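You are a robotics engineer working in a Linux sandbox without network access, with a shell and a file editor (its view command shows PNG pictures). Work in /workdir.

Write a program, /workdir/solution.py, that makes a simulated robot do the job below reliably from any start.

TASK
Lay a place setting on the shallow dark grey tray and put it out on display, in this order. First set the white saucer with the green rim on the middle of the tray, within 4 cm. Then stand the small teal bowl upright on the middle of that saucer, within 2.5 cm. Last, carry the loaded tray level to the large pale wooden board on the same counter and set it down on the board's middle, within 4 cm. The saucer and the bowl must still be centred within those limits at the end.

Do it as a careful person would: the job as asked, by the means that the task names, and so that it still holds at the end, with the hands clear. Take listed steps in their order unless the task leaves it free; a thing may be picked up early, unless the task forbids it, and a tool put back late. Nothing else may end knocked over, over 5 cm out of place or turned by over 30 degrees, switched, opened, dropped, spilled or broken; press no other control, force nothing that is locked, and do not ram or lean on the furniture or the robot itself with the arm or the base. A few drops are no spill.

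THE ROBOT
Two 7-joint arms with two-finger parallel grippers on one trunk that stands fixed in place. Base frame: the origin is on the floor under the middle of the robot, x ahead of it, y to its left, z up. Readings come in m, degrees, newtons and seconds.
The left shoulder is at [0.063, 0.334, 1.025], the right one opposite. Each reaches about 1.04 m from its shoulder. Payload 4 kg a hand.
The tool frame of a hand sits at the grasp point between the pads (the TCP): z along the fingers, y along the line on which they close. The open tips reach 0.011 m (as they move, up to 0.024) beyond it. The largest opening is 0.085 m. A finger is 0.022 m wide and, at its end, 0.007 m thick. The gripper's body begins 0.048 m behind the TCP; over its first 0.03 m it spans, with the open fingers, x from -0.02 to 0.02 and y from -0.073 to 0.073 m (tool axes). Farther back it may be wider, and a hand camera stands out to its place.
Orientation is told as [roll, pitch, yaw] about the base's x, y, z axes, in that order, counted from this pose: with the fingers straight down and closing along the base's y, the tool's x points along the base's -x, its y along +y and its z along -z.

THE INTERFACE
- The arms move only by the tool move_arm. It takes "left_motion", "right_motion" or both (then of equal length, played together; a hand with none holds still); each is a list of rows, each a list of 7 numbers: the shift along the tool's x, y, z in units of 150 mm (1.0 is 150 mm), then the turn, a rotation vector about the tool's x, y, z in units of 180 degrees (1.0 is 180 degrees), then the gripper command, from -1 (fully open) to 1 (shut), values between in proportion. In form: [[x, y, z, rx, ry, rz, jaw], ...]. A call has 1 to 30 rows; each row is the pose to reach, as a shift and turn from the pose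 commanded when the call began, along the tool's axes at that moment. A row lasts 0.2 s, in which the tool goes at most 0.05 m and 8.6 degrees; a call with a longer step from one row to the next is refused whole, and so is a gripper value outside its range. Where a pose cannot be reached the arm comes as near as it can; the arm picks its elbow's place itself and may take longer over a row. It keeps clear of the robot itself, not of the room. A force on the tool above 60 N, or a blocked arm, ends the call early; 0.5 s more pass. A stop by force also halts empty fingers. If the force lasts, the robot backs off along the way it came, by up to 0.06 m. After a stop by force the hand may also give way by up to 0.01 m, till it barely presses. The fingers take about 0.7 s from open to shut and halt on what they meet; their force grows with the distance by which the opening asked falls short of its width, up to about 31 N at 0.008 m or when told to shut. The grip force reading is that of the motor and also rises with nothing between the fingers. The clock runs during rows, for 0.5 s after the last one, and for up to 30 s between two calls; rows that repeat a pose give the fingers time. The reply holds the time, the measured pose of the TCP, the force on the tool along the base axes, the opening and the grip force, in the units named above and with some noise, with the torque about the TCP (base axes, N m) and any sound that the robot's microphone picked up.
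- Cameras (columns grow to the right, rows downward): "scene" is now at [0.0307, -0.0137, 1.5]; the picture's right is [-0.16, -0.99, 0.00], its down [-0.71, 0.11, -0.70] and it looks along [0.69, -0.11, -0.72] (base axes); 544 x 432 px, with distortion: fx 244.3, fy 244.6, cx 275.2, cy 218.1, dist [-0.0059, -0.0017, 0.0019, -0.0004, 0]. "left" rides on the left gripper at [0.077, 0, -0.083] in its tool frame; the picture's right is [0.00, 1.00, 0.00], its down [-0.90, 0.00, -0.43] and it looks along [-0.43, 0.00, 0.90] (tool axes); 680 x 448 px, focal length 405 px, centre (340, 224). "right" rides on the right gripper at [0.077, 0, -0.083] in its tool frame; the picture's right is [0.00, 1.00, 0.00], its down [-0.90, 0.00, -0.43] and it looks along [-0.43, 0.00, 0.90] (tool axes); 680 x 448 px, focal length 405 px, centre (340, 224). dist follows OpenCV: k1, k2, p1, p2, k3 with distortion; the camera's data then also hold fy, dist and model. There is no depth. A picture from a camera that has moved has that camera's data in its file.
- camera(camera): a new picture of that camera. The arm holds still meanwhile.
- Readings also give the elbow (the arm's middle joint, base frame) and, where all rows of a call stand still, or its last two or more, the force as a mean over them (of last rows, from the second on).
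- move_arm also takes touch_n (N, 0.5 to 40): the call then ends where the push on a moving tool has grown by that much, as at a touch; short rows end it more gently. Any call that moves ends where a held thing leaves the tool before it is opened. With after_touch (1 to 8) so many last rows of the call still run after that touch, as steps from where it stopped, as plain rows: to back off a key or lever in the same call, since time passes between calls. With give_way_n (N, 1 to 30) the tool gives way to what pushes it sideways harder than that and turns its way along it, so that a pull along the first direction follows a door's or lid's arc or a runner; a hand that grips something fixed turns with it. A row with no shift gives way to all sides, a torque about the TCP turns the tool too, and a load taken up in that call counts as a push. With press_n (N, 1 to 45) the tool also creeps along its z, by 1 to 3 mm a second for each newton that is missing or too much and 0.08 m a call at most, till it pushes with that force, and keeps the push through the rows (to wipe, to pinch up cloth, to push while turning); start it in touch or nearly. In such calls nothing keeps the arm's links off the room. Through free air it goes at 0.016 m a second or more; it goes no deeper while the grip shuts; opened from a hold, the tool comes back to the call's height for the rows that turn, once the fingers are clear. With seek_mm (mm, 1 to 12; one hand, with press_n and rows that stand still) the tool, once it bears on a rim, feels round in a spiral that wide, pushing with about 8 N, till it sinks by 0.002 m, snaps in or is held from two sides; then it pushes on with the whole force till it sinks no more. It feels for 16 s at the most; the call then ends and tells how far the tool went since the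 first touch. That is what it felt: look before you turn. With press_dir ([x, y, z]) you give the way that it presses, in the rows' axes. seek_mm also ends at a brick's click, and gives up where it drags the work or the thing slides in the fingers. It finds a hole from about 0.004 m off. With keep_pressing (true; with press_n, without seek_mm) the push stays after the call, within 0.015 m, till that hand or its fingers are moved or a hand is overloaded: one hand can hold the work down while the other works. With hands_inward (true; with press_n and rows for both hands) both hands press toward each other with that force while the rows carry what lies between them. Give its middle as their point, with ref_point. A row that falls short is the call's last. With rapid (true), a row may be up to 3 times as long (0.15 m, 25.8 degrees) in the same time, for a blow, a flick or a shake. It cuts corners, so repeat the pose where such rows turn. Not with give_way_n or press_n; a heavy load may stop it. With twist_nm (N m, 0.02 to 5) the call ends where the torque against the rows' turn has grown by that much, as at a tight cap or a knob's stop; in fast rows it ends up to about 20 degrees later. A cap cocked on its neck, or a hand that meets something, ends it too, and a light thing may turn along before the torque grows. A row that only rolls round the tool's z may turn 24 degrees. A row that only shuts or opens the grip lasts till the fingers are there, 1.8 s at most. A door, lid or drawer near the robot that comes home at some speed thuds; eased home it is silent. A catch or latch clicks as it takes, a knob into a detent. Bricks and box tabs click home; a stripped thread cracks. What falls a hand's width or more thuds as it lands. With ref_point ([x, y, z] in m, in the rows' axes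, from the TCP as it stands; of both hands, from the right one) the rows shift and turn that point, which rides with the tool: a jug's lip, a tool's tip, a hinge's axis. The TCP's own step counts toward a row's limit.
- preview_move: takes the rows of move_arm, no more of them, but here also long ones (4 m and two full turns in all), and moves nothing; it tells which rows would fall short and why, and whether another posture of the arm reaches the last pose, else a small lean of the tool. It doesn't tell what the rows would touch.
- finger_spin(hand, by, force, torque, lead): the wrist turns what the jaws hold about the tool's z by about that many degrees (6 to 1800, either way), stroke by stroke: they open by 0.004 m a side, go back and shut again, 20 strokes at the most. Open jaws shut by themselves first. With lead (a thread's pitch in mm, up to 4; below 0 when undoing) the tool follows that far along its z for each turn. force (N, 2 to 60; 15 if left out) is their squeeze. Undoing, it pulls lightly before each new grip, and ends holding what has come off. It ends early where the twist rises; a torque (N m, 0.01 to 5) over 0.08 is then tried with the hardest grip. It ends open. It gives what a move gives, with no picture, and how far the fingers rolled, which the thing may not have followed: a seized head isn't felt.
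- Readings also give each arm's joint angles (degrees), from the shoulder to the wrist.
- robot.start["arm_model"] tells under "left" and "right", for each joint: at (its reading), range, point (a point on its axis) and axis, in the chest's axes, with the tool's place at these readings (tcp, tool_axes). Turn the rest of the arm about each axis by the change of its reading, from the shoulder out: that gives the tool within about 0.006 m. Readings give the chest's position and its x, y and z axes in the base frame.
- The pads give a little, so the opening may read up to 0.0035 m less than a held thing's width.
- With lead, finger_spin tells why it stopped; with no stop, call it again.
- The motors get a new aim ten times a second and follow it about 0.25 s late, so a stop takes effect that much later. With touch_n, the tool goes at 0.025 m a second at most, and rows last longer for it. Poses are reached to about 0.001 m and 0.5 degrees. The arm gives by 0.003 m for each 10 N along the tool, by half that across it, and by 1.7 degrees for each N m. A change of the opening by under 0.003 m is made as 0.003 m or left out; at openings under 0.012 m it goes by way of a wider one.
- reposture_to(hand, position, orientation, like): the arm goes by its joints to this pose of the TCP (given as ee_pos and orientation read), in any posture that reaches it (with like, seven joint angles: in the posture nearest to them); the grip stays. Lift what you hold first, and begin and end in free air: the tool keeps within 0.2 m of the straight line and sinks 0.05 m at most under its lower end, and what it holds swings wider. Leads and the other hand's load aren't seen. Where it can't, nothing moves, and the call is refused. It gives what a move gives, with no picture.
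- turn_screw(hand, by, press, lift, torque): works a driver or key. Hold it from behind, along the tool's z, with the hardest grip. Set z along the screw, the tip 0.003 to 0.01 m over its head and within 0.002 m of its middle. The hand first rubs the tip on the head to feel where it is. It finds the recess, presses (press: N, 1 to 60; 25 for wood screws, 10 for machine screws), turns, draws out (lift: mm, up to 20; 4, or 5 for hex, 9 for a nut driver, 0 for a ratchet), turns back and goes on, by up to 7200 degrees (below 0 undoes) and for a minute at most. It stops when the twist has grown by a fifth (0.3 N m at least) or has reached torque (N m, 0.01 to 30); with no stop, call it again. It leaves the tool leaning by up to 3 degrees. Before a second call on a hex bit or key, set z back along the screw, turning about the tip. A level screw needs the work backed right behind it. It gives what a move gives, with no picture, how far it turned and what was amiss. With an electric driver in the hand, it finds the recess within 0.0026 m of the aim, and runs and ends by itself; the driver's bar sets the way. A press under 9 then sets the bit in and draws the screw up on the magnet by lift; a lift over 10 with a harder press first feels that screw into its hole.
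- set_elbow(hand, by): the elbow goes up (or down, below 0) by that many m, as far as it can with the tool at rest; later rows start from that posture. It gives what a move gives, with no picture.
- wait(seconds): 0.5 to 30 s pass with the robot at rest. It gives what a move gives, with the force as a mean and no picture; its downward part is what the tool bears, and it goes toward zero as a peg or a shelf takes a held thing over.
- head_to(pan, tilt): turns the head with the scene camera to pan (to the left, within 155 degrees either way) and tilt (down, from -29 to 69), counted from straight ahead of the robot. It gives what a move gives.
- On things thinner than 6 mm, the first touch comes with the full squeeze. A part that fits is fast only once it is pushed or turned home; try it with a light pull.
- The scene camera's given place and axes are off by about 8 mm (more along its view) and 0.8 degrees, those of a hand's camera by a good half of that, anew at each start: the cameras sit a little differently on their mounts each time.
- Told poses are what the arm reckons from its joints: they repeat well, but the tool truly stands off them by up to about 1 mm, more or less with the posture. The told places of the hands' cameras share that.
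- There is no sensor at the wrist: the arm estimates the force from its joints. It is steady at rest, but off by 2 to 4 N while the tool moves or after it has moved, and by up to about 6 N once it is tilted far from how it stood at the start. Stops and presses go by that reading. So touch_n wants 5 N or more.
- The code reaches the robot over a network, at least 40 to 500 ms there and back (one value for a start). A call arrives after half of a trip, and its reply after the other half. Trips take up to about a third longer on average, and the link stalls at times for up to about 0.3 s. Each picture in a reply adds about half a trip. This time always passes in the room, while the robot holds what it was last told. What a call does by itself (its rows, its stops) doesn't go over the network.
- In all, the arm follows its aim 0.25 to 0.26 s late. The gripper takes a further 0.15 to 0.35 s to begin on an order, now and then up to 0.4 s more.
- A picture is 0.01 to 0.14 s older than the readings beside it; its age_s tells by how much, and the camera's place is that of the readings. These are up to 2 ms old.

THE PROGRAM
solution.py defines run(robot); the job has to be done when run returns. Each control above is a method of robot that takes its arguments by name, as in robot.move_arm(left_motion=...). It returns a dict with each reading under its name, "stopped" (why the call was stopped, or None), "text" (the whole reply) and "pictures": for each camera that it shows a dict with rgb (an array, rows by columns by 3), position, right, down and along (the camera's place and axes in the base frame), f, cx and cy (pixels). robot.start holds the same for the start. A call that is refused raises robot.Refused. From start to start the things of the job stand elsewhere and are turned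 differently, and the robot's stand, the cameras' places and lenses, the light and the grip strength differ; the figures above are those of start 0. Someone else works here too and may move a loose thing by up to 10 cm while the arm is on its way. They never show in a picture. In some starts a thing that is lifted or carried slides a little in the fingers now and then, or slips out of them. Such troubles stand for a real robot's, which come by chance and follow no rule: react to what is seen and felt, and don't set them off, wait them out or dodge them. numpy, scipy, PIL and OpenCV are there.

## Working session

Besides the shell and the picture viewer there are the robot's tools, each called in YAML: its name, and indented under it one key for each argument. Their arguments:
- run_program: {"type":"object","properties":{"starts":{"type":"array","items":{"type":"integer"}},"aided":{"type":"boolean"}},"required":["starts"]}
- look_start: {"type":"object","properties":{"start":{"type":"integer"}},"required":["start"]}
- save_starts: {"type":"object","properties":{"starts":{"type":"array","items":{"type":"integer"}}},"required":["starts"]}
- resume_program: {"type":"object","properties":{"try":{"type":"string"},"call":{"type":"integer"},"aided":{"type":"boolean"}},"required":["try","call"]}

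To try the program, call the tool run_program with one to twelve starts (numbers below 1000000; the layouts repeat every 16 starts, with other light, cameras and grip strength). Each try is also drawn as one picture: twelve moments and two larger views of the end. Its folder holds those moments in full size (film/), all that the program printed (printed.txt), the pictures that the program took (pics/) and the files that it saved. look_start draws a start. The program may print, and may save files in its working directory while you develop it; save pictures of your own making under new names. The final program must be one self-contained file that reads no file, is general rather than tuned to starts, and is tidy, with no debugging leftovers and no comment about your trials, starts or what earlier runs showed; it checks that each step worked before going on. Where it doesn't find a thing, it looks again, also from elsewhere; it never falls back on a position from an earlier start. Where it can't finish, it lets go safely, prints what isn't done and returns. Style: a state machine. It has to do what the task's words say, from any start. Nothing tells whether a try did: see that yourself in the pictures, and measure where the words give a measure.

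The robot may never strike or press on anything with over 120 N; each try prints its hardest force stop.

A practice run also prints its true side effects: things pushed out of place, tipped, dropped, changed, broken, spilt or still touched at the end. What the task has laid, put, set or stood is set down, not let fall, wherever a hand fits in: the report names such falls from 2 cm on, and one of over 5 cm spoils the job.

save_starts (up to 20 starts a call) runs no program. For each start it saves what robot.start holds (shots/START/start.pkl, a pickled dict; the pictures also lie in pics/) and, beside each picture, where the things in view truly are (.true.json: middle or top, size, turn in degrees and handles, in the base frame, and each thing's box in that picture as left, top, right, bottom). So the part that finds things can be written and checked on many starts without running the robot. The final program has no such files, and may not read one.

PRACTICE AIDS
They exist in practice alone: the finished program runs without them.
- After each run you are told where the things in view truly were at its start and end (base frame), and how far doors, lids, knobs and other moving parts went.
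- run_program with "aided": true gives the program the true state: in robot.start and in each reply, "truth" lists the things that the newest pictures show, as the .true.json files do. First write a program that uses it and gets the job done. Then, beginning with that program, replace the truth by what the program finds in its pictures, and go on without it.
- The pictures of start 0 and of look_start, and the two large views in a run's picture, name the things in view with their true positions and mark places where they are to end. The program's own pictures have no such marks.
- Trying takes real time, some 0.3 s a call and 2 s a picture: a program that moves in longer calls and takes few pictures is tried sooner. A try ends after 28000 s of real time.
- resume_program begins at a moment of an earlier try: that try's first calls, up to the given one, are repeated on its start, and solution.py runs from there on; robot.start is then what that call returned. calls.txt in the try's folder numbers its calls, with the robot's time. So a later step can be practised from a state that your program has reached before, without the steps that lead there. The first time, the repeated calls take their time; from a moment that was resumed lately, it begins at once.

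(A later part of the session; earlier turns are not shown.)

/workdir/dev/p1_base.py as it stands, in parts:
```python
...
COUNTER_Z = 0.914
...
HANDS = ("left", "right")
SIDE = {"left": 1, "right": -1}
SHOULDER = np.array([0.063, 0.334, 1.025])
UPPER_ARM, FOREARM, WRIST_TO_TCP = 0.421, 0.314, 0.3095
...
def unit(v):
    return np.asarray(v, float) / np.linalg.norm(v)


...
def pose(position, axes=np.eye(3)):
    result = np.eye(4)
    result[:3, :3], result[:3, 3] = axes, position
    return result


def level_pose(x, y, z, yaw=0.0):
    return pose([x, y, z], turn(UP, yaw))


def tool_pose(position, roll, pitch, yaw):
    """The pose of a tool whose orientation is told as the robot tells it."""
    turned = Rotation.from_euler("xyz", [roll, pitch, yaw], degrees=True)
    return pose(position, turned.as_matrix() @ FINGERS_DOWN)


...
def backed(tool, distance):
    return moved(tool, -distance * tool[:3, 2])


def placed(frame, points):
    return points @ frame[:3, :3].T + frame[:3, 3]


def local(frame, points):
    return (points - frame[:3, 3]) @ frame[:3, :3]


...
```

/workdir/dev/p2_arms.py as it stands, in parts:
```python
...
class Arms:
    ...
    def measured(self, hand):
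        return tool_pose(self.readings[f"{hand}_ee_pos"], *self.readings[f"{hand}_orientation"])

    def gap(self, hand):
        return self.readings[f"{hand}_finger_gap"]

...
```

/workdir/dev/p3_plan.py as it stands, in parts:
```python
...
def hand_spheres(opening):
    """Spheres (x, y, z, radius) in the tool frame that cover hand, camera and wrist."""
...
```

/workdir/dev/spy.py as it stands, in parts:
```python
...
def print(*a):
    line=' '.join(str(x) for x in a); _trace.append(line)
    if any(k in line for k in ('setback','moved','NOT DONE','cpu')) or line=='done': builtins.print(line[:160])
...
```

run_program:
  starts: [9,10,11,12,13,14,15]
  aided: true

```text
start 9: the program ran to its end; ended at 156 s after 89 calls; force stops 0; side effects: none; picture: runs/013_start9/film.png
truly, at the start (base frame, m): saucer middle [0.52, 0.3, 0.999], turned -90.0 degrees; cookie sheet middle [0.661, 0.064, 0.924], turned -104.0 degrees; dip bowl middle [0.654, 0.338, 0.94], turned -132.0 degrees; spare shelf board middle [0.653, -0.372, 0.929], turned -88.0 degrees; scoop cup middle [0.52, 0.3, 0.952], turned -90.0 degrees
truly, at the end (base frame, m): saucer middle [0.65, -0.374, 0.958], turned -88.0 degrees; cookie sheet middle [0.654, -0.372, 0.954], turned -105.0 degrees; dip bowl middle [0.652, -0.374, 0.982], turned -133.0 degrees; spare shelf board middle [0.653, -0.372, 0.929], turned -88.0 degrees; slow cooker off button middle [0.555, 0.785, 0.998], slid to -0.0 (shut 0.0, open 0.002); scoop cup middle [0.52, 0.3, 0.952], turned -90.0 degrees
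truly, parts that move: cutlery stack top drawer slides from 0 (shut) to 410 (open) mm: 0 at the start, 0 to 0 on the way, 0 at the end; slow cooker off button slides from 0 (shut) to 2 (open) mm: -0 at the start, -0 to -0 on the way, -0 at the end; end cabinet drawer slides from 0 (shut) to 410 (open) mm: 0 at the start, 0 to 0 on the way, 0 at the end; cutlery stack middle drawer slides from 0 (shut) to 410 (open) mm: 0 at the start, 0 to 0 on the way, 0 at the end
done
cpu 2.9

start 10: the program ran to its end; ended at 152 s after 88 calls; force stops 0; side effects: none; picture: runs/013_start10/film.png
truly, at the start (base frame, m): saucer middle [0.52, 0.25, 0.999], turned -90.0 degrees; cookie sheet middle [0.582, -0.032, 0.924], turned 96.0 degrees; dip bowl middle [0.736, 0.468, 0.94], turned -149.0 degrees; spare shelf board middle [0.672, -0.42, 0.929], turned -1.0 degrees; scoop cup middle [0.52, 0.25, 0.952], turned -90.0 degrees
truly, at the end (base frame, m): saucer middle [0.672, -0.42, 0.958], turned -137.0 degrees; cookie sheet middle [0.672, -0.42, 0.954], turned 51.0 degrees; dip bowl middle [0.672, -0.423, 0.982], turned 163.0 degrees; spare shelf board middle [0.672, -0.42, 0.929], turned -1.0 degrees; slow cooker off button middle [0.555, 0.734, 0.998], slid to -0.0 (shut 0.0, open 0.002); slow cooker mode button middle [0.553, 0.778, 0.998], slid to -0.0 (shut 0.0, open 0.002); slow cooker lid middle [0.715, 0.765, 1.152], turned -90.0 degrees
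truly, parts that move: cutlery stack top drawer slides from 0 (shut) to 410 (open) mm: 0 at the start, 0 to 0 on the way, 0 at the end; slow cooker off button slides from 0 (shut) to 2 (open) mm: -0 at the start, -0 to -0 on the way, -0 at the end; slow cooker mode button slides from 0 (shut) to 2 (open) mm: -0 at the start, -0 to -0 on the way, -0 at the end; end cabinet drawer slides from 0 (shut) to 410 (open) mm: 0 at the start, 0 to 0 on the way, 0 at the end; cutlery stack middle drawer slides from 0 (shut) to 410 (open) mm: 0 at the start, 0 to 0 on the way, 0 at the end
done
cpu 2.7

start 11: the program ran to its end; ended at 164 s after 90 calls; force stops 0; side effects: none; picture: runs/013_start11/film.png
truly, at the start (base frame, m): saucer middle [0.47, 0.25, 0.999], turned -90.0 degrees; cookie sheet middle [0.667, 0.059, 0.924], turned -179.0 degrees; dip bowl middle [0.665, 0.363, 0.94], turned 109.0 degrees; spare shelf board middle [0.58, -0.4, 0.929], turned -90.0 degrees; scoop cup middle [0.47, 0.25, 0.952], turned -90.0 degrees
truly, at the end (base frame, m): saucer middle [0.581, -0.401, 0.958], turned -139.0 degrees; cookie sheet middle [0.58, -0.401, 0.954], turned 166.0 degrees; dip bowl middle [0.58, -0.4, 0.982], turned 91.0 degrees; spare shelf board middle [0.58, -0.4, 0.929], turned -90.0 degrees; slow cooker lid middle [0.665, 0.765, 1.152], turned -90.0 degrees; stoneware crock middle [0.665, 0.765, 1.033], turned -87.0 degrees; scoop cup middle [0.47, 0.25, 0.952], turned -90.0 degrees; slow cooker middle [0.66, 0.765, 1.003], turned -87.0 degrees
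truly, parts that move: cutlery stack top drawer slides from 0 (shut) to 410 (open) mm: 0 at the start, 0 to 0 on the way, 0 at the end; slow cooker off button slides from 0 (shut) to 2 (open) mm: -0 at the start, -0 to -0 on the way, -0 at the end; end cabinet drawer slides from 0 (shut) to 410 (open) mm: 0 at the start, 0 to 0 on the way, 0 at the end; cutlery stack middle drawer slides from 0 (shut) to 410 (open) mm: 0 at the start, 0 to 0 on the way, 0 at the end; erase button slides from 0 (shut) to 2 (open) mm: -0 at the start, -0 to -0 on the way, -0 at the end; play button slides from 0 (shut) to 2 (open) mm: -0 at the start, -0 to -0 on the way, -0 at the end
done
cpu 2.9

start 12: the program ran to its end; ended at 183 s after 100 calls; force stops 0; side effects: none; picture: runs/013_start12/film.png
truly, at the start (base frame, m): saucer middle [0.52, 0.25, 0.999], turned -90.0 degrees; cookie sheet middle [0.559, -0.068, 0.924], turned 95.0 degrees; dip bowl middle [0.608, 0.429, 0.94], turned 38.0 degrees; spare shelf board middle [0.594, -0.424, 0.929], turned 96.0 degrees; scoop cup middle [0.52, 0.25, 0.952], turned -90.0 degrees
truly, at the end (base frame, m): saucer middle [0.593, -0.424, 0.958], turned -102.0 degrees; cookie sheet middle [0.595, -0.423, 0.954], turned 81.0 degrees; dip bowl middle [0.592, -0.426, 0.982], turned 23.0 degrees; spare shelf board middle [0.594, -0.424, 0.929], turned 96.0 degrees; slow cooker lid middle [0.715, 0.765, 1.152], turned -90.0 degrees
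truly, parts that move: cutlery stack top drawer slides from 0 (shut) to 410 (open) mm: 0 at the start, 0 to 0 on the way, 0 at the end; slow cooker off button slides from 0 (shut) to 2 (open) mm: -0 at the start, -0 to -0 on the way, -0 at the end; end cabinet drawer slides from 0 (shut) to 410 (open) mm: 0 at the start, 0 to 0 on the way, 0 at the end; cutlery stack middle drawer slides from 0 (shut) to 410 (open) mm: 0 at the start, 0 to 0 on the way, 0 at the end; erase button slides from 0 (shut) to 2 (open) mm: -0 at the start, -0 to -0 on the way, -0 at the end; play button slides from 0 (shut) to 2 (open) mm: -0 at the start, -0 to -0 on the way, -0 at the end
  the bowl has been moved
done
cpu 3.4

start 13: the program ran to its end; ended at 168 s after 111 calls; force stops 0; side effects: none; picture: runs/013_start13/film.png
truly, at the start (base frame, m): saucer middle [0.52, 0.25, 0.999], turned -90.0 degrees; cookie sheet middle [0.54, 0.009, 0.924], turned -80.0 degrees; dip bowl middle [0.674, 0.281, 0.94], turned 56.0 degrees; spare shelf board middle [0.569, -0.424, 0.929], turned -175.0 degrees; scoop cup middle [0.52, 0.25, 0.952], turned -90.0 degrees
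truly, at the end (base frame, m): saucer middle [0.569, -0.424, 0.958], turned -65.0 degrees; cookie sheet middle [0.571, -0.425, 0.954], turned -56.0 degrees; dip bowl middle [0.565, -0.418, 0.982], turned 80.0 degrees; spare shelf board middle [0.569, -0.424, 0.929], turned -175.0 degrees; slow cooker off button middle [0.555, 0.735, 0.998], slid to -0.0 (shut 0.0, open 0.002); slow cooker mode button middle [0.552, 0.779, 0.998], slid to -0.0 (shut 0.0, open 0.002); slow cooker lid middle [0.715, 0.765, 1.152], turned -90.0 degrees
truly, parts that move: cutlery stack top drawer slides from 0 (shut) to 410 (open) mm: 0 at the start, 0 to 0 on the way, 0 at the end; slow cooker off button slides from 0 (shut) to 2 (open) mm: -0 at the start, -0 to -0 on the way, -0 at the end; slow cooker mode button slides from 0 (shut) to 2 (open) mm: -0 at the start, -0 to -0 on the way, -0 at the end; end cabinet drawer slides from 0 (shut) to 410 (open) mm: 0 at the start, 0 to 0 on the way, 0 at the end; cutlery stack middle drawer slides from 0 (shut) to 410 (open) mm: 0 at the start, 0 to 0 on the way, 0 at the end
  setback: stopped in row 8 (left hand): the held thing left the tool; the commanded pose is now the measured one
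done
cpu 4.4

start 14: the program ran to its end; ended at 183 s after 89 calls; force stops 0; side effects: none; picture: runs/013_start14/film.png
truly, at the start (base frame, m): saucer middle [0.52, 0.3, 0.999], turned -90.0 degrees; cookie sheet middle [0.566, 0.05, 0.924], turned -25.0 degrees; dip bowl middle [0.773, 0.41, 0.94], turned 175.0 degrees; spare shelf board middle [0.63, -0.35, 0.929], turned -90.0 degrees; scoop cup middle [0.52, 0.3, 0.952], turned -90.0 degrees
truly, at the end (base frame, m): saucer middle [0.631, -0.351, 0.958], turned -75.0 degrees; cookie sheet middle [0.63, -0.35, 0.954], turned -10.0 degrees; dip bowl middle [0.63, -0.352, 0.982], turned -168.0 degrees; spare shelf board middle [0.63, -0.35, 0.929], turned -90.0 degrees; scoop cup middle [0.52, 0.3, 0.952], turned -90.0 degrees
truly, parts that move: cutlery stack top drawer slides from 0 (shut) to 410 (open) mm: 0 at the start, 0 to 0 on the way, 0 at the end; slow cooker off button slides from 0 (shut) to 2 (open) mm: -0 at the start, -0 to -0 on the way, -0 at the end; end cabinet drawer slides from 0 (shut) to 410 (open) mm: 0 at the start, 0 to 0 on the way, 0 at the end; erase button slides from 0 (shut) to 2 (open) mm: -0 at the start, -0 to -0 on the way, -0 at the end
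done
cpu 3.0

start 15: the program ran to its end; ended at 163 s after 91 calls; force stops 0; side effects: none; picture: runs/013_start15/film.png
truly, at the start (base frame, m): saucer middle [0.47, 0.35, 0.999], turned -90.0 degrees; cookie sheet middle [0.728, 0.196, 0.924], turned 180.0 degrees; dip bowl middle [0.746, 0.454, 0.94], turned 11.0 degrees; spare shelf board middle [0.505, -0.303, 0.929], turned 175.0 degrees; scoop cup middle [0.47, 0.35, 0.952], turned -90.0 degrees; cutlery stack top drawer middle [0.572, 0.484, 0.759], slid to 0.0 (shut 0.0, open 0.41)
truly, at the end (base frame, m): saucer middle [0.5, -0.307, 0.958], turned -103.0 degrees; cookie sheet middle [0.503, -0.306, 0.954], turned -166.0 degrees; dip bowl middle [0.502, -0.308, 0.982], turned 21.0 degrees; spare shelf board middle [0.505, -0.303, 0.929], turned 175.0 degrees; scoop cup middle [0.47, 0.35, 0.952], turned -90.0 degrees
truly, parts that move: cutlery stack top drawer slides from 0 (shut) to 410 (open) mm: 0 at the start, 0 to 0 on the way, 0 at the end; end cabinet drawer slides from 0 (shut) to 410 (open) mm: 0 at the start, 0 to 0 on the way, 0 at the end; slow cooker off button slides from 0 (shut) to 2 (open) mm: -0 at the start, -0 to -0 on the way, -0 at the end; erase button slides from 0 (shut) to 2 (open) mm: -0 at the start, -0 to -0 on the way, -0 at the end; play button slides from 0 (shut) to 2 (open) mm: -0 at the start, -0 to -0 on the way, -0 at the end
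done
cpu 3.1
```

```bash
cd /workdir; grep -n -B8 -A14 "setback" runs/013_start13/trace.txt | sed -E 's/ q\[[^]]*\]//g' | cut -c1-300; echo; grep -B6 -A3 "moved" runs/013_start12/trace.txt | sed -E 's/ q\[[^]]*\]//g' | cut -c1-200;  grep -B6 -A3 "moved" runs/012_start6/printed.txt | sed -E 's/ q\[[^]]*\]//g' | cut -c1-200; sed -n '/take_tray/,/look/p' runs/013_start15/trace.txt | sed -E 's/ q\[[^]]*\]//g' | cut -c1-300
```

```text
53-  88.1 s  take_tray
54-     # 66 l [0.4462, 0.1073, 1.0843] Fz3.0 g0.0281 | r [0.5824, -0.0981, 1.0864] Fz-2.9 g0.0281   
55-     # 69 l [0.4456, 0.1073, 0.9837] Fz3.2 g0.0281 | r [0.5831, -0.098, 0.9971] Fz-0.1 g0.0281   
56-     # 72 l [0.4777, 0.1136, 0.9457] Fz2.0 g0.0281 | r [0.5918, -0.0967, 0.9478] Fz-1.2 g0.0281   
57-     # 73 l [0.4776, 0.1136, 0.9456] Fz1.4 g0.0031 | r [0.5921, -0.0973, 0.9478] Fz-0.6 g0.0027   
58-     # 74 l [0.4773, 0.1138, 0.9916] Fz-4.0 g0.0031 | r [0.592, -0.0973, 0.9941] Fz-6.1 g0.0027    saucer[0.54, 0.01, 0.974]y-90t0 tray[0.54, 0.01, 0.97]y-80t0 bowl[0.54, 0.009, 0.998]y56t0
59- 106.1 s  carry_tray
60-     # 76 l [0.4955, 0.0321, 0.9913] Fz1.9 g0.0 | r [0.5865, -0.1904, 0.9943] Fz-4.7 g0.0035 stopped in row 8 (left hand): the held thing left the tool; the commanded pose is now the    saucer[0.547, -0.079, 0.948]y-97t10 tray[0.548, -0.082, 0.944]y-87t10 bowl[0.546, -0.068, 0.969]y49t10
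61:  setback: stopped in row 8 (left hand): the held thing left the tool; the commanded pose is now the measured one
62- 108.3 s  let_go
63-     # 77 r [0.5869, -0.1908, 0.9549] Fz-2.7 g0.0027 stopped in row 13 (right hand): the force on the tool changed by as much as was asked; the   saucer[0.547, -0.078, 0.928]y-96t0 tray[0.547, -0.079, 0.924]y-86t0 bowl[0.546, -0.07, 0.952]y50t0
64-     # 78 l [0.4956, 0.032, 0.9913] Fz1.8 g0.0218 | r [0.5869, -0.1881, 0.9554] Fz-2.1 g0.0215   
65-     # 79 l [0.4629, 0.0302, 1.0296] Fz1.5 g0.0218 | r [0.5771, -0.1905, 1.0042] Fz-2.4 g0.0218   
66-     # 80 l [0.4632, 0.0299, 1.0842] Fz0.4 g0.0218 | r [0.5775, -0.1908, 1.084] Fz0.4 g0.0218   
67- 116.2 s  look
68-     # 83 l [0.3401, 0.5607, 1.2201] Fz0.7 g0.0218 | r [0.3421, -0.561, 1.2202] Fz-1.3 g0.0218   
69-  saucer on the tray: 1 mm off
70-  bowl on the saucer: 8 mm off
71-  tray on the board: no
72- 120.5 s  take_tray
73-     # 88 l [0.7036, 0.0224, 1.0836] Fz3.2 g0.0281 | r [0.3851, -0.1141, 1.0839] Fz-0.2 g0.0281   
74-     # 91 l [0.7041, 0.0226, 0.971] Fz4.9 g0.0281 | r [0.385, -0.1148, 0.9953] Fz-0.1 g0.0281   
75-     # 94 l [0.7066, -0.0186, 0.9428] Fz5.2 g0.0281 | r [0.3853, -0.1233, 0.9457] Fz0.5 g0.0281   

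  bowl on the saucer: no
  tray on the board: no
  65.9 s  take_dish
     # 43 l [0.5429, 0.3929, 1.0836] Fz0.4 g0.0381   
     # 45 l [0.5422, 0.3938, 1.0098] Fz2.1 g0.0381    bowl[0.655, 0.503, 0.94]y39t0
     # 47 l [0.5422, 0.3931, 1.0706] Fz-1.1 g0.0381   
  the bowl has been moved
  76.2 s  look
     # 49 l [0.3398, 0.5602, 1.2202] Fz0.5 g0.0381   
  saucer on the tray: 2 mm off
  bowl on the saucer: no
  tray on the board: no
  58.1 s  take_dish
     # 43 l [0.6816, 0.398, 1.0843] Fz1.7 g0.038   
     # 45 l [0.681, 0.3976, 1.0103] Fz2.2 g0.038    bowl[0.685, 0.455, 0.94]y-6t0
     # 47 l [0.6813, 0.3986, 1.0711] Fz0.7 g0.038   
  the bowl has been moved
  66.9 s  look
     # 49 l [0.3398, 0.5598, 1.2198] Fz0.3 g0.038   
  saucer on the tray: 1 mm off
 106.7 s  take_tray
     # 67 l [0.6837, 0.3574, 1.0849] Fz1.5 g0.0279 | r [0.6898, 0.0293, 1.0842] Fz-3.7 g0.0279   
     # 70 l [0.6834, 0.3572, 0.9851] Fz2.4 g0.0279 | r [0.6896, 0.0292, 0.9839] Fz-1.8 g0.0279   
     # 73 l [0.7156, 0.3575, 0.9462] Fz2.5 g0.0279 | r [0.7222, 0.0288, 0.9462] Fz-3.2 g0.0279   
     # 74 l [0.7155, 0.3578, 0.9461] Fz1.9 g0.0029 | r [0.7217, 0.0304, 0.9458] Fz-1.6 g0.0029    saucer[0.725, 0.194, 0.928]y-118t0 tray[0.728, 0.194, 0.924]y180t0 bowl[0.727, 0.192, 0.952]y7t0
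     # 75 l [0.7161, 0.3564, 0.9922] Fz-4.0 g0.0029 | r [0.7218, 0.0292, 0.9917] Fz-7.7 g0.0029    saucer[0.725, 0.193, 0.974]y-118t0 tray[0.728, 0.193, 0.97]y180t0 bowl[0.727, 0.191, 0.997]y7t0
 127.7 s  carry_tray
     # 77 l [0.4491, -0.1493, 0.9947] Fz-2.5 g0.0032 | r [0.5375, -0.4642, 0.9919] Fz-8.0 g0.0032    saucer[0.5, -0.305, 0.975]y-103t1 tray[0.502, -0.304, 0.971]y-166t1 bowl[0.502, -0.307, 0.998]y22t1
     # 78 l [0.4488, -0.151, 0.9939] Fz-2.3 g0.0032 | r [0.5371, -0.4658, 0.9914] Fz-8.0 g0.0032    saucer[0.499, -0.307, 0.974]y-103t1 tray[0.502, -0.306, 0.97]y-166t1
 136.3 s  lower_tray
     # 82 l [0.4491, -0.1508, 0.9771] Fz-1.6 g0.0032 | r [0.5375, -0.4656, 0.9765] Fz-5.8 g0.0029 stopped in row 8 (right hand): the force on the tool changed by as much as was asked; the    saucer[0.5, -0.307, 0.959]y-103t0 tray[0.502, -0.306, 0.954]y-166t0 bowl[0.502, -0.308, 0.982]y22t0
     # 83 l [0.4489, -0.1506, 0.9771] Fz2.8 g0.022 | r [0.5375, -0.4656, 0.9765] Fz-4.0 g0.022   
     # 84 l [0.4182, -0.1589, 1.0166] Fz-0.2 g0.022 | r [0.5066, -0.4738, 1.015] Fz-2.2 g0.022   
     # 85 l [0.4179, -0.1586, 1.085] Fz1.4 g0.022 | r [0.5061, -0.4737, 1.0842] Fz-1.9 g0.022   
 144.7 s  look
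```

```bash
cd /workdir; cat > dev/logs.py <<'E'
import pickle,glob,cv2,numpy as np
def path(s):
    if isinstance(s,str): return f'/workdir/runs/{s}/log.pkl'
    return sorted(glob.glob(f'/workdir/runs/01[123]_start{s}/log.pkl'))[-1]
def load(s):
    L=pickle.load(open(path(s),'rb'))
    for e in L: e['pic']['rgb']=cv2.imdecode(e['pic']['rgb'],1)
    return L
def sheet(out,imgs,cols,w=None):
    w=w or imgs[0].shape[1]; ims=[cv2.resize(i,(w,int(i.shape[0]*w/i.shape[1])),interpolation=cv2.INTER_AREA) for i in imgs]
    ims=[np.dstack([i]*3) if i.ndim==2 else i for i in ims]
    h=max(i.shape[0] for i in ims); rows=(len(ims)+cols-1)//cols
    S=np.zeros((rows*h,cols*w,3),np.uint8)
    for k,i in enumerate(ims): S[k//cols*h:k//cols*h+i.shape[0],k%cols*w:(k%cols+1)*w]=i
    cv2.imwrite(out,S[...,::-1])
def label(im,t):
    im=np.ascontiguousarray(im.copy()); cv2.putText(im,str(t),(5,22),0,0.7,(255,255,0),2); return im
E
python3 - <<'E'
import sys; sys.path.insert(0,'/workdir/dev')
from logs import *
L=load(10)
for i,e in enumerate(L): print(i,e['cam'],e['n'],e['tag'],end=' | ')
print({k:v for k,v in L[0]['pic'].items() if k!='rgb'}); print({k:v for k,v in L[1]['pic'].items() if k!='rgb'})
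sheet('pics/a.png',[label(e['pic']['rgb'],f"{i} {e['cam']}") for i,e in enumerate(L)],6,330)
ims=[]
for s in range(16):
    L=load(s); e=[e for e in L if e['tag'].startswith('look')][0]; ims.append(label(e['pic']['rgb'][60:380],s))
sheet('pics/b.png',ims,4,500)
E
```

```text
0 scene 0 start | 1 right 0 start | 2 left 0 start | 3 left 2 set_up:None | 4 right 3 set_up:None | 5 left 5 set_up:None | 6 right 6 set_up:None | 7 left 8 set_up:None | 8 right 9 set_up:None | 9 left 11 set_up:None | 10 right 12 set_up:None | 11 scene 17 set_up:None | 12 scene 18 look:None | 13 right 22 take_dish:saucer | 14 right 24 take_dish:saucer | 15 scene 30 carry_dish:saucer | 16 right 31 carry_dish:saucer | 17 scene 40 look:saucer | 18 left 44 take_dish:bowl | 19 left 46 take_dish:bowl | 20 scene 52 carry_dish:bowl | 21 left 53 carry_dish:bowl | 22 scene 62 look:bowl | 23 left 67 take_tray:tray | 24 right 68 take_tray:tray | 25 left 70 take_tray:tray | 26 right 71 take_tray:tray | 27 scene 77 carry_tray:tray | 28 left 78 carry_tray:tray | 29 right 79 carry_tray:tray | 30 scene 88 look:tray | {'position': array([ 0.0288, -0.0089,  1.4961]), 'right': array([-0.1051, -0.9945,  0.    ]), 'down': array([-0.7442,  0.0786, -0.6633]), 'along': array([ 0.6596, -0.0697, -0.7484]), 'f': 227.0, 'cx': 275.2, 'cy': 218.1, 'fy': 227.3, 'dist': array([-0.0059, -0.0017,  0.0019, -0.0004,  0.    ]), 'model': 'radial', 'age_s': 0.091}
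{'position': array([ 0.2798, -0.119 ,  1.2318]), 'right': array([-6.0e-04,  1.0e+00,  1.2e-03]), 'down': array([ 0.9024, -0.    ,  0.431 ]), 'along': array([ 0.431 ,  0.0013, -0.9024]), 'f': 404.6, 'cx': 340.0, 'cy': 224.0, 'age_s': 0.092}
```

View /workdir/pics/a.png

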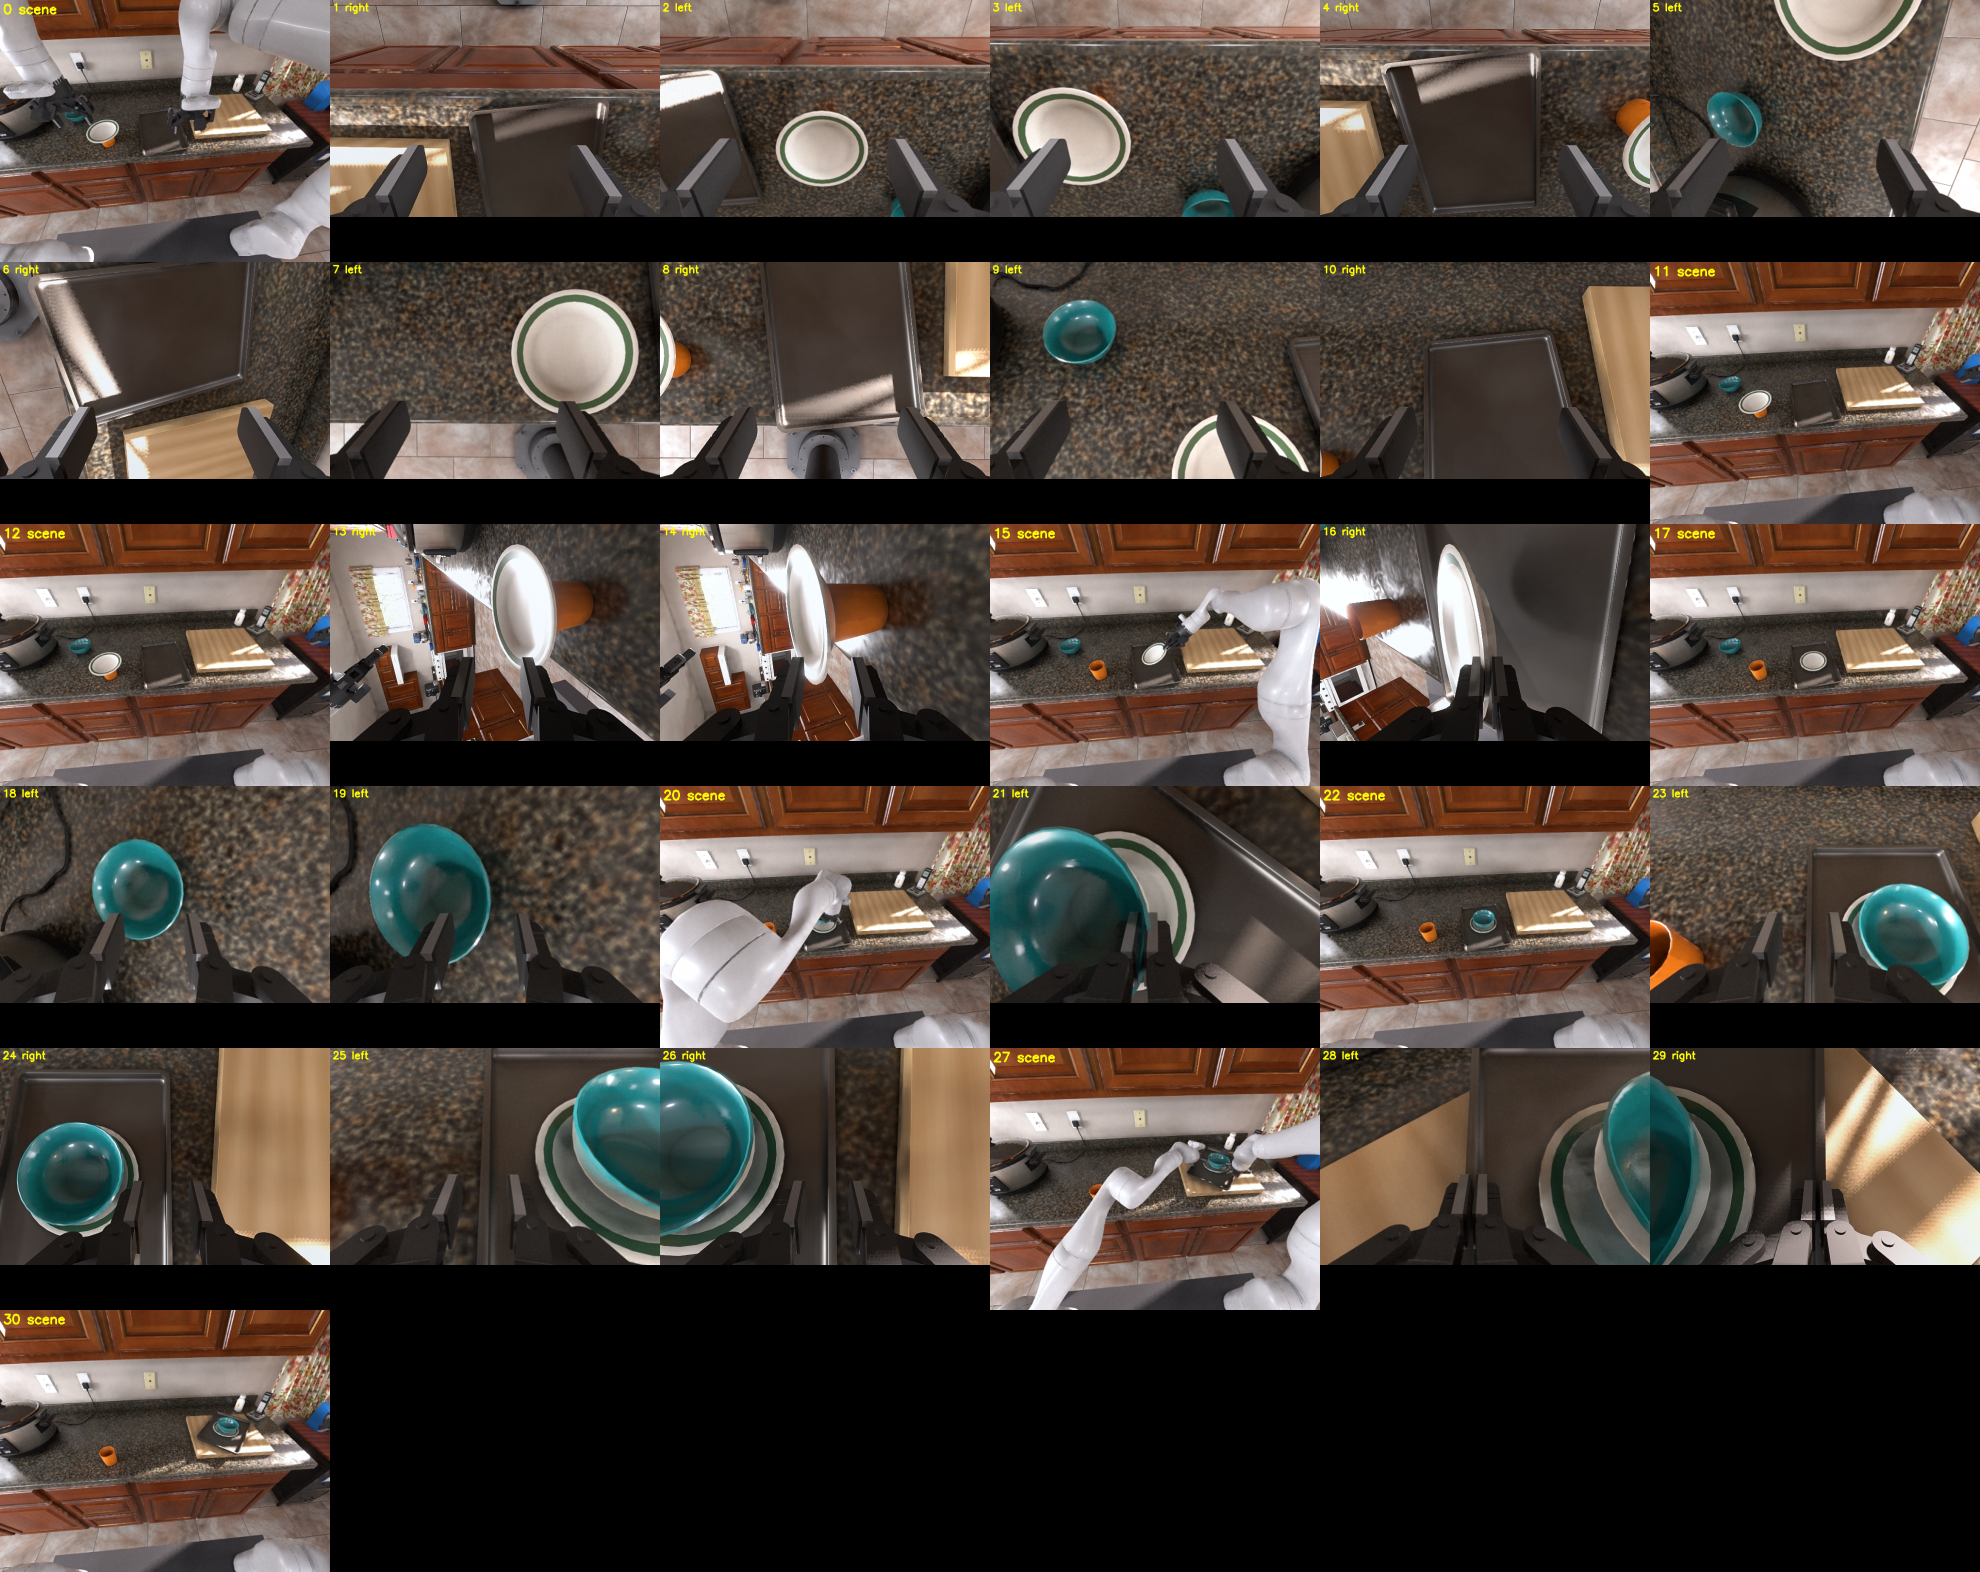

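View /workdir/pics/b.png

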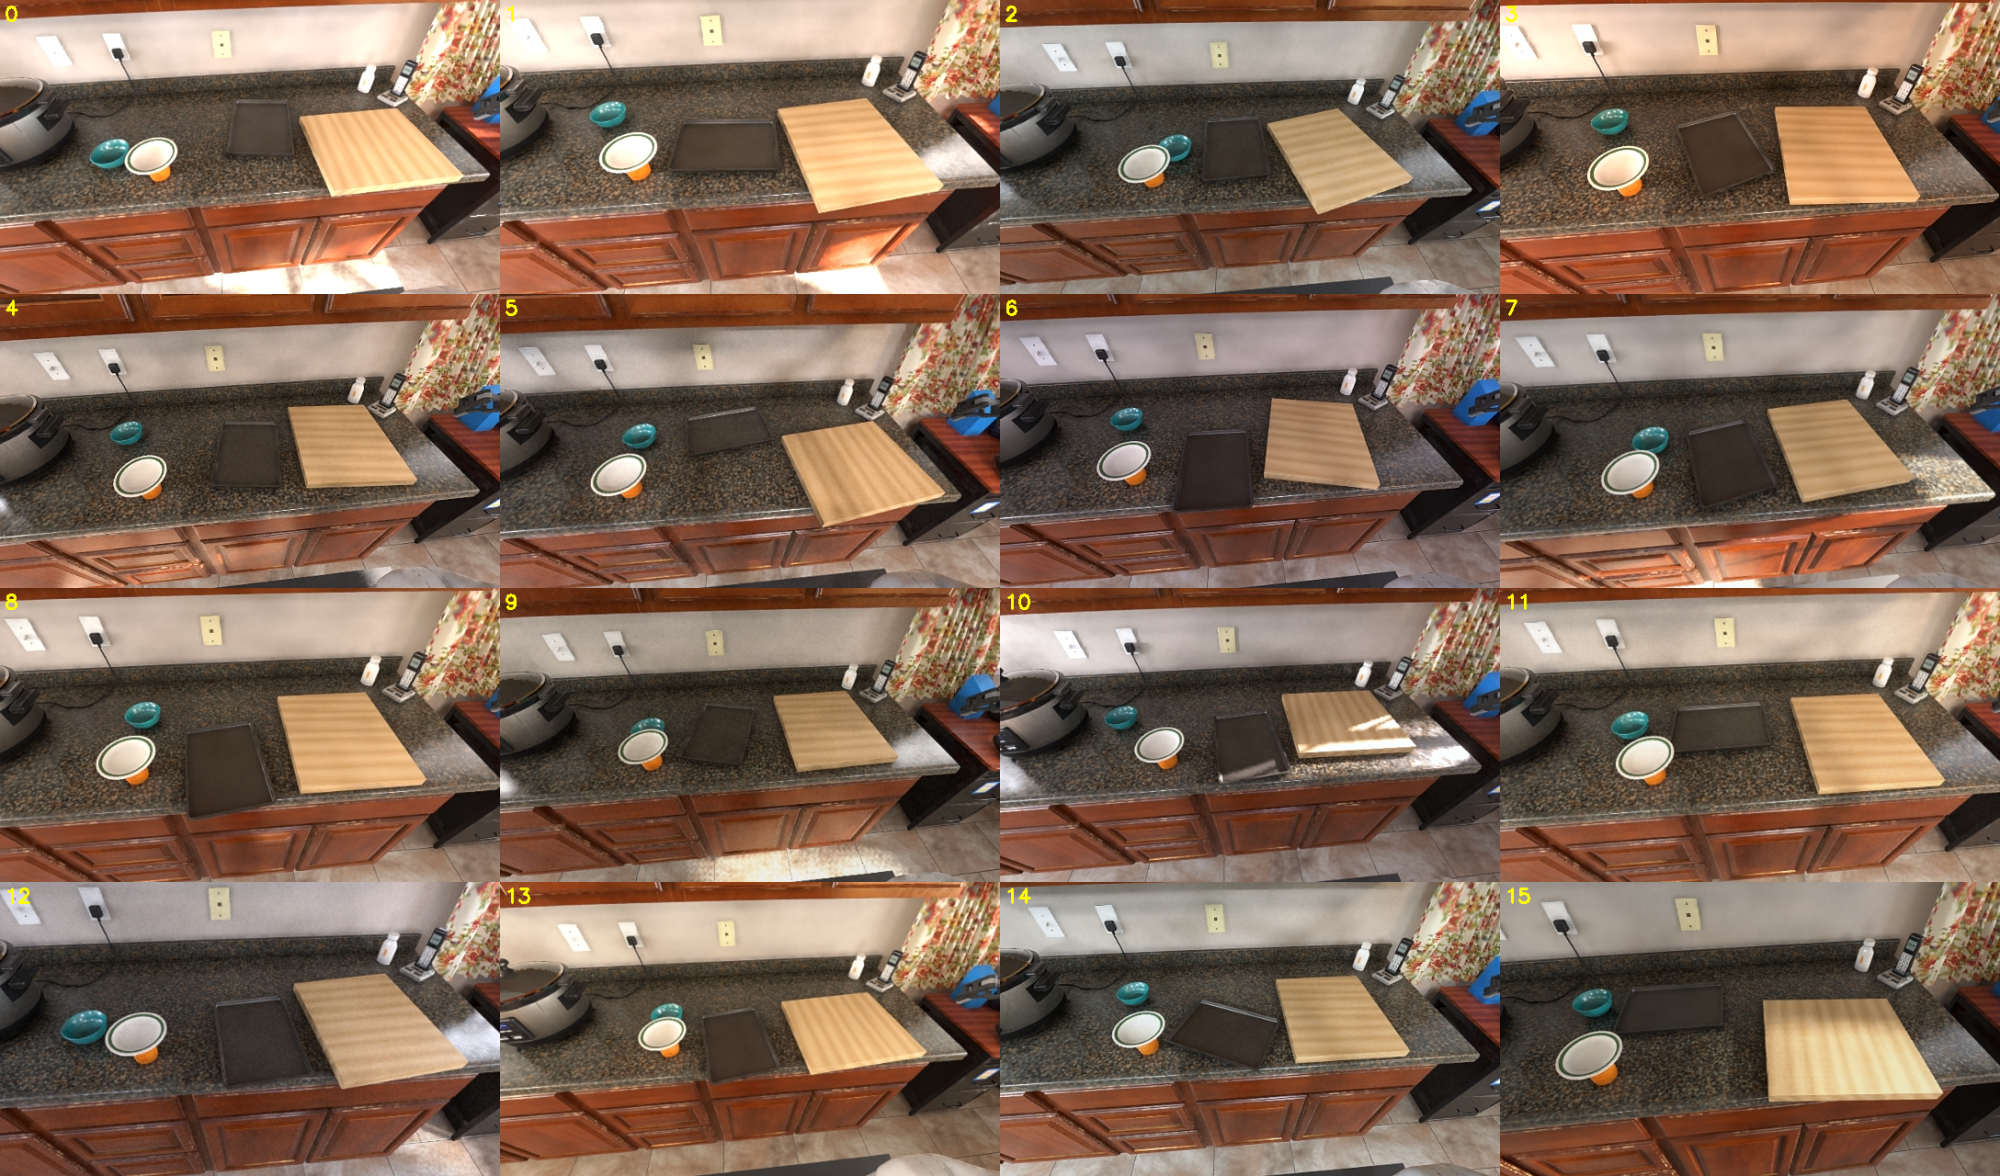

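```bash
cd /workdir; cat > dev/p4a_view.py <<'E'
# ---------------------------------------------------------------------------------- pictures

BALL = np.array([unit(v) for v in product((-1, 0, 1), repeat=3) if any(v)])


def robot_parts(readings):
    """Groups of spheres (x, y, z, radius) whose convex hulls cover both arms."""
    parts = []
    for hand in HANDS:
        tool = tool_pose(readings[f"{hand}_ee_pos"], *readings[f"{hand}_orientation"])
        own = hand_spheres(readings[f"{hand}_finger_gap"])
        spheres = np.column_stack([placed(tool, own[:, :3]), own[:, 3] + 0.002])
        fingers = spheres[:24].reshape(6, 2, 2, 4)
        parts += [(None, fingers[k:k + 2, :, side].reshape(-1, 4)) for k in range(5) for side in (0, 1)]
        shoulder, elbow = [*SHOULDER * [1, SIDE[hand], 1], 0.11], [*readings[f"{hand}_elbow"], 0.085]
        wrist = [*backed(tool, WRIST_TO_TCP)[:3, 3], 0.07]
        parts += [(hand, np.array(part)) for part in (spheres[24:], [wrist, elbow], [elbow, shoulder])]
    return parts


class View:
    """A picture, its camera, and which of its pixels the robot doesn't cover."""

    def __init__(self, camera, picture, readings, mounts):
        self.camera, self.mounts = camera, mounts
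        axes = np.column_stack([picture[axis] for axis in ("right", "down", "along")])
        self.told = pose(picture["position"], Rotation.from_matrix(axes).as_matrix())
        self.focus = np.array([picture["f"], picture.get("fy", picture["f"])])
        self.centre = np.array([picture["cx"], picture["cy"]])
        self.distortion = picture.get("dist", np.zeros(5))
        self.rgb = np.float32(picture["rgb"])
        if camera != "scene":
            self.rgb = cv2.GaussianBlur(self.rgb, (0, 0), 1.0)
        self.clear = np.ones(self.rgb.shape[:2], np.float32)
        for owner, part in robot_parts(readings):
            if owner != camera:
                self.cover(self.clear, (part[:, None, :3] + part[:, None, 3:] * BALL).reshape(-1, 3))

    @property
    def eye(self):
        return self.told @ self.mounts[self.camera]

    def pixels(self, points):
        """Where points show in the picture; far outside it for those behind the camera."""
        p = local(self.eye, points)
        x, y = np.moveaxis(np.clip(p[..., :2] / np.maximum(p[..., 2:], 1e-4), -3, 3), -1, 0)
        k1, k2, p1, p2, k3 = self.distortion
        r2 = np.minimum(x * x + y * y, 4)
        radial = 1 + r2 * (k1 + r2 * (k2 + r2 * k3))
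        bent = [x * radial + 2 * p1 * x * y + p2 * (r2 + 2 * x * x),
                y * radial + 2 * p2 * x * y + p1 * (r2 + 2 * y * y)]
        return np.stack(bent, -1) * self.focus + self.centre

    def cover(self, mask, points):
        """Blanks the convex hull of points in a mask."""
        ahead = points[local(self.eye, points)[:, 2] > 0.01]
        if len(ahead) > 2:
            cv2.fillConvexPoly(mask, cv2.convexHull(np.int32(np.round(self.pixels(ahead)))), 0)

    def sample(self, points, hiding=()):
        """The colours at a 2-D array of points, and whether each is in sight.

        hiding holds the corners of things that stand in front.
        """
        clear = self.clear.copy()
        for corners in hiding:
            self.cover(clear, corners)
        where = np.float32(self.pixels(points))
        colours = cv2.remap(self.rgb, where, None, cv2.INTER_LINEAR, borderMode=cv2.BORDER_REPLICATE)
        return colours, cv2.remap(clear, where, None, cv2.INTER_LINEAR) > 0.99


def grid(low, high, z, cell):
    """The points of a level grid, x by row and y by column."""
    x, y = np.meshgrid(*(np.arange(a, b, cell) for a, b in zip(low, high)), indexing="ij")
    return np.stack([x, y, np.full_like(x, z)], -1)


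def blurred(image, sigma):
    return cv2.GaussianBlur(np.float32(image), (0, 0), sigma)


def brightness(colours):
    return np.log(colours.mean(-1) + 12)


def speckle(colours, cell):
    """How much a level picture varies in its calmest direction: high on granite, low on plain
    things and on their straight edges."""
    along, across = np.gradient(blurred(brightness(colours), 0.0014 / cell))
    a, b, c = (blurred(p, 0.005 / cell) for p in (along ** 2, across ** 2, along * across))
    return np.sqrt(np.maximum((a + b) / 2 - np.hypot((a - b) / 2, c), 0)) * 0.002 / cell


def granite_matches(views, cell=0.002, half=14, reach=22):
    """Spots of the counter that two views share, as (view, view, point in one, point in other)."""
    points = grid((0.22, -0.62), (0.98, 0.72), COUNTER_Z, cell)
    sheets = []
    for view in views:
        colours, seen = view.sample(points)
        detail = blurred(brightness(colours), 0.9) - blurred(brightness(colours), 4)
        usable = blurred(seen & (speckle(colours, cell) > 0.012), half / 2) > 0.85
        sheets.append((detail * seen, usable))
    matches, far = [], half + reach
    for first, second in combinations(range(len(views)), 2):
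        shared = sheets[first][1] & sheets[second][1]
        for i, j in np.argwhere(shared[far:-far:half, far:-far:half]) * half + far:
            patch = sheets[first][0][i - half:i + half + 1, j - half:j + half + 1]
            area = sheets[second][0][i - far:i + far + 1, j - far:j + far + 1]
            likeness = cv2.matchTemplate(area, patch, cv2.TM_CCOEFF_NORMED)
            a, b = np.unravel_index(likeness.argmax(), likeness.shape)
            if likeness[a, b] > 0.5 and 0 < min(a, b) and max(a, b) < 2 * reach:
                shift = [a + summit(likeness[a - 1:a + 2, b]), b + summit(likeness[a, b - 1:b + 2]), reach]
                matches.append((first, second, points[i, j], points[i, j] + (np.array(shift) - reach) * cell))
    return matches


def summit(three):
    """Where a parabola through three values peaks, counted from the middle one."""
    return (three[2] - three[0]) / (2 * (2 * three[1] - three[0] - three[2]) + 1e-9)


def mount_errors(views):
    """How each camera sits on its mount, such that all views agree on the granite's pattern."""
    cameras = ("scene",) + HANDS
    spread = np.concatenate([np.repeat([0.008, 0.014], 3) * (1 if c == "scene" else 0.55) for c in cameras])
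    matches = granite_matches(views)
    which = np.array([m[:2] for m in matches], int).reshape(-1, 2)
    rays = np.array([[local(views[k].eye, p) for k, p in zip(m[:2], m[2:])] for m in matches])

    def mounts(values):
        return {camera: pose(v[:3], Rotation.from_rotvec(v[3:]).as_matrix())
                for camera, v in zip(cameras, (values * spread).reshape(3, 6))}

    def misfit(values, tolerance):
        guess = mounts(values)
        eyes = np.array([view.told @ guess[view.camera] for view in views])[which]
        along = np.einsum("nkij,nkj->nki", eyes[..., :3, :3], rays.reshape(-1, 2, 3))
        spots = eyes[..., :2, 3] + along[..., :2] * (COUNTER_Z - eyes[..., 2:3, 3]) / along[..., 2:]
        gaps = (spots[:, 0] - spots[:, 1]) / tolerance
        softened = gaps / (1 + (gaps ** 2).sum(-1, keepdims=True)) ** 0.45
        return np.concatenate([softened.ravel() * tolerance / 0.002, values])

    values = np.zeros(18)
    for tolerance in (0.02, 0.006, 0.002):
        values = least_squares(misfit, values, args=(tolerance,)).x
    DBG.update(which=which,res=misfit(values,0.002)[:-18].reshape(-1,2),values=values*spread)
    return mounts(values)


E
cat > dev/off.py <<'E'
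import sys,time; sys.path.insert(0,'/workdir/dev')
from logs import *
import os
DBG={}
for f in ('p1_base','p2_arms','p3_plan','p4a_view','p4b_find'):
    p=f'/workdir/dev/{f}.py'
    if os.path.exists(p): exec(compile(open(p).read(),p,'exec'))
def true_pose(t,name):
    z=t['centre'][2]-{'saucer':.0102,'bowl':.0255,'tray':.010,'board':.015,'cup':.0375}[name]
    return level_pose(*t['centre'][:2],z,t['yaw'])
def views_of(s,calib=True):
    L=load(s); mounts={c:np.eye(4) for c in ('scene','left','right')}
    V=[View(e['cam'],e['pic'],e['readings'],mounts) for e in L]
    if calib:
        f=f'/workdir/dev/cache/m{s}.pkl'
        if os.path.exists(f): mounts.update(pickle.load(open(f,'rb')))
        else:
            mounts.update(mount_errors([v for v,e in zip(V,L) if e['tag'].startswith('set_up') or (e['tag']=='start' and e['cam']!='scene')])); pickle.dump(mounts,open(f,'wb'))
    return L,V
E
mkdir -p dev/cache; cat > dev/e1.py <<'E'
from off import *
np.set_printoptions(precision=1,suppress=True,linewidth=200)
for s in range(16):
    t=time.time(); L,V=views_of(s); w=DBG['which']; good=np.linalg.norm(DBG['res'],axis=1)<0.8
    sc=(w[:,1]==10); v=DBG['values'].reshape(3,6)*[1000,1000,1000,57.3,57.3,57.3]
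    print(s,len(w),good.sum(),'scene',sc.sum(),(good&sc).sum(),'rms %.2f %.2f'%(2*np.sqrt((DBG['res'][good&~sc]**2).mean()),2*np.sqrt((DBG['res'][good&sc]**2).mean())),v[0],v[1],v[2],'%.1fs'%(time.time()-t))
E
cd dev; python3 e1.py
```

```text
0 2899 2603 scene 1024 925 rms 0.57 0.46 [11.1  0.8 -6.2  0.2 -0.2  0.7] [ 2.3  5.7  1.   0.6 -0.7 -0.1] [-4.4 -0.8 -2.6  0.1  0.   0. ] 1.5s
1 2020 1885 scene 806 770 rms 0.39 0.39 [-0.1  0.2 -1.3 -0.8 -0.4 -0.3] [ 1.3  0.2 -2.2  0.2  0.3 -0.2] [  3.   -0.3 -14.8   0.    0.2   0.2] 1.5s
2 2194 1939 scene 845 786 rms 0.48 0.50 [-3.  -3.2 10.  -0.4 -0.3 -1. ] [-0.5 -0.8 -5.9  0.1 -0.3  0.3] [-3.9 -2.1  5.8 -0.2  0.4 -0.2] 1.2s
3 2318 2068 scene 940 861 rms 0.61 0.57 [ 0.6  0.5 -3.5  0.1  0.8 -0.8] [ 2.2  2.5 -4.1 -0.3  0.1 -0.5] [-5.   1.5 11.2  0.2 -0.2 -0.2] 1.2s
4 3115 2911 scene 1263 1185 rms 0.29 0.36 [ 3.1 -0.9 -7.   0.2 -0.3  0.9] [ 2.7  0.3 -3.1  0.2  0.4  0.3] [ 2.9 -3.1  1.  -0.  -0.1  0.1] 1.3s
5 3344 3065 scene 1301 1195 rms 0.37 0.38 [ 6.7 -1.7 -3.5 -0.   0.2 -0.1] [ 0.9 -0.1 -0.5  0.   0.2 -0. ] [ 0.5 -0.5  0.3 -0.3 -0.   0. ] 1.4s
6 2152 1967 scene 871 827 rms 0.46 0.45 [-5.4 -2.6  3.3 -0.7  0.1  0.1] [  7.1   1.3 -13.3  -0.1  -0.4  -0.4] [-5.3  1.8 -5.4 -0.2  0.2 -0.3] 1.3s
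7 3504 3158 scene 1176 1080 rms 0.30 0.36 [  0.3   6.3 -10.3  -0.3   0.   -0.2] [ 1.  -0.9 -0.2 -0.2  0.1  0.2] [ 4.5 -3.6 -8.8 -0.1  0.2 -0. ] 1.4s
8 2480 2270 scene 1033 956 rms 0.37 0.36 [-1.2 -3.9 -5.2 -0.   0.  -0.3] [ 2.5 -1.4  6.9  0.2  0.1  0.2] [ 1.2  0.5 -1.9  0.7  0.2  0.3] 1.2s
9 2259 2016 scene 868 800 rms 0.42 0.39 [ 3.4 -2.1  2.9  0.8  0.2  0. ] [-0.3 -3.3 -3.2 -0.1 -0.2  0.2] [-0.8 -2.6 -5.9 -0.5  0.  -0.1] 1.2s
10 2144 1927 scene 881 793 rms 0.47 0.45 [ 5.3 -6.  10.   0.5 -0.5 -0.1] [ 7.4  4.9  4.4  0.  -0.2 -0.1] [-1.8  0.7  1.   0.3 -0.  -0.3] 1.2s
11 2786 2461 scene 1158 1040 rms 0.45 0.42 [ 5.5  1.  -5.9  0.3 -0.5 -0.1] [ -0.1   3.7 -10.4  -0.2  -0.1  -0.1] [ 2.1  5.6 -9.5 -0.1  0.1  0.4] 1.3s
12 2319 2074 scene 1003 926 rms 0.52 0.49 [-5.4 -0.4  1.2 -0.6  0.7 -0.3] [ 6.2  0.3 -3.2  0.4  0.1 -0.2] [ 2.5  2.5 -0.  -0.8 -0.1 -0.5] 1.3s
13 1621 1482 scene 532 506 rms 0.48 0.47 [-2.1  6.9  6.6  0.2  0.3  0. ] [ 1.9 -1.5 -8.4  0.3  0.2 -0.1] [ 1.5 -0.5 -9.4 -0.3  0.3 -0.8] 1.2s
14 1800 1615 scene 601 569 rms 0.38 0.35 [ 0.8  8.3  7.5 -1.  -0.4 -0.5] [ 2.   0.7 -5.4  0.   0.3 -0.4] [ 3.9  4.8  9.5  0.1  0.3 -0.2] 1.2s
15 2637 2491 scene 986 948 rms 0.36 0.35 [ 1.4  5.9  2.9 -0.1  0.4  1. ] [ 0.4  5.   5.6  0.5  0.2 -0.1] [ 1.  -4.8 -1.3 -0.3  0.3 -0.4] 1.2s
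```

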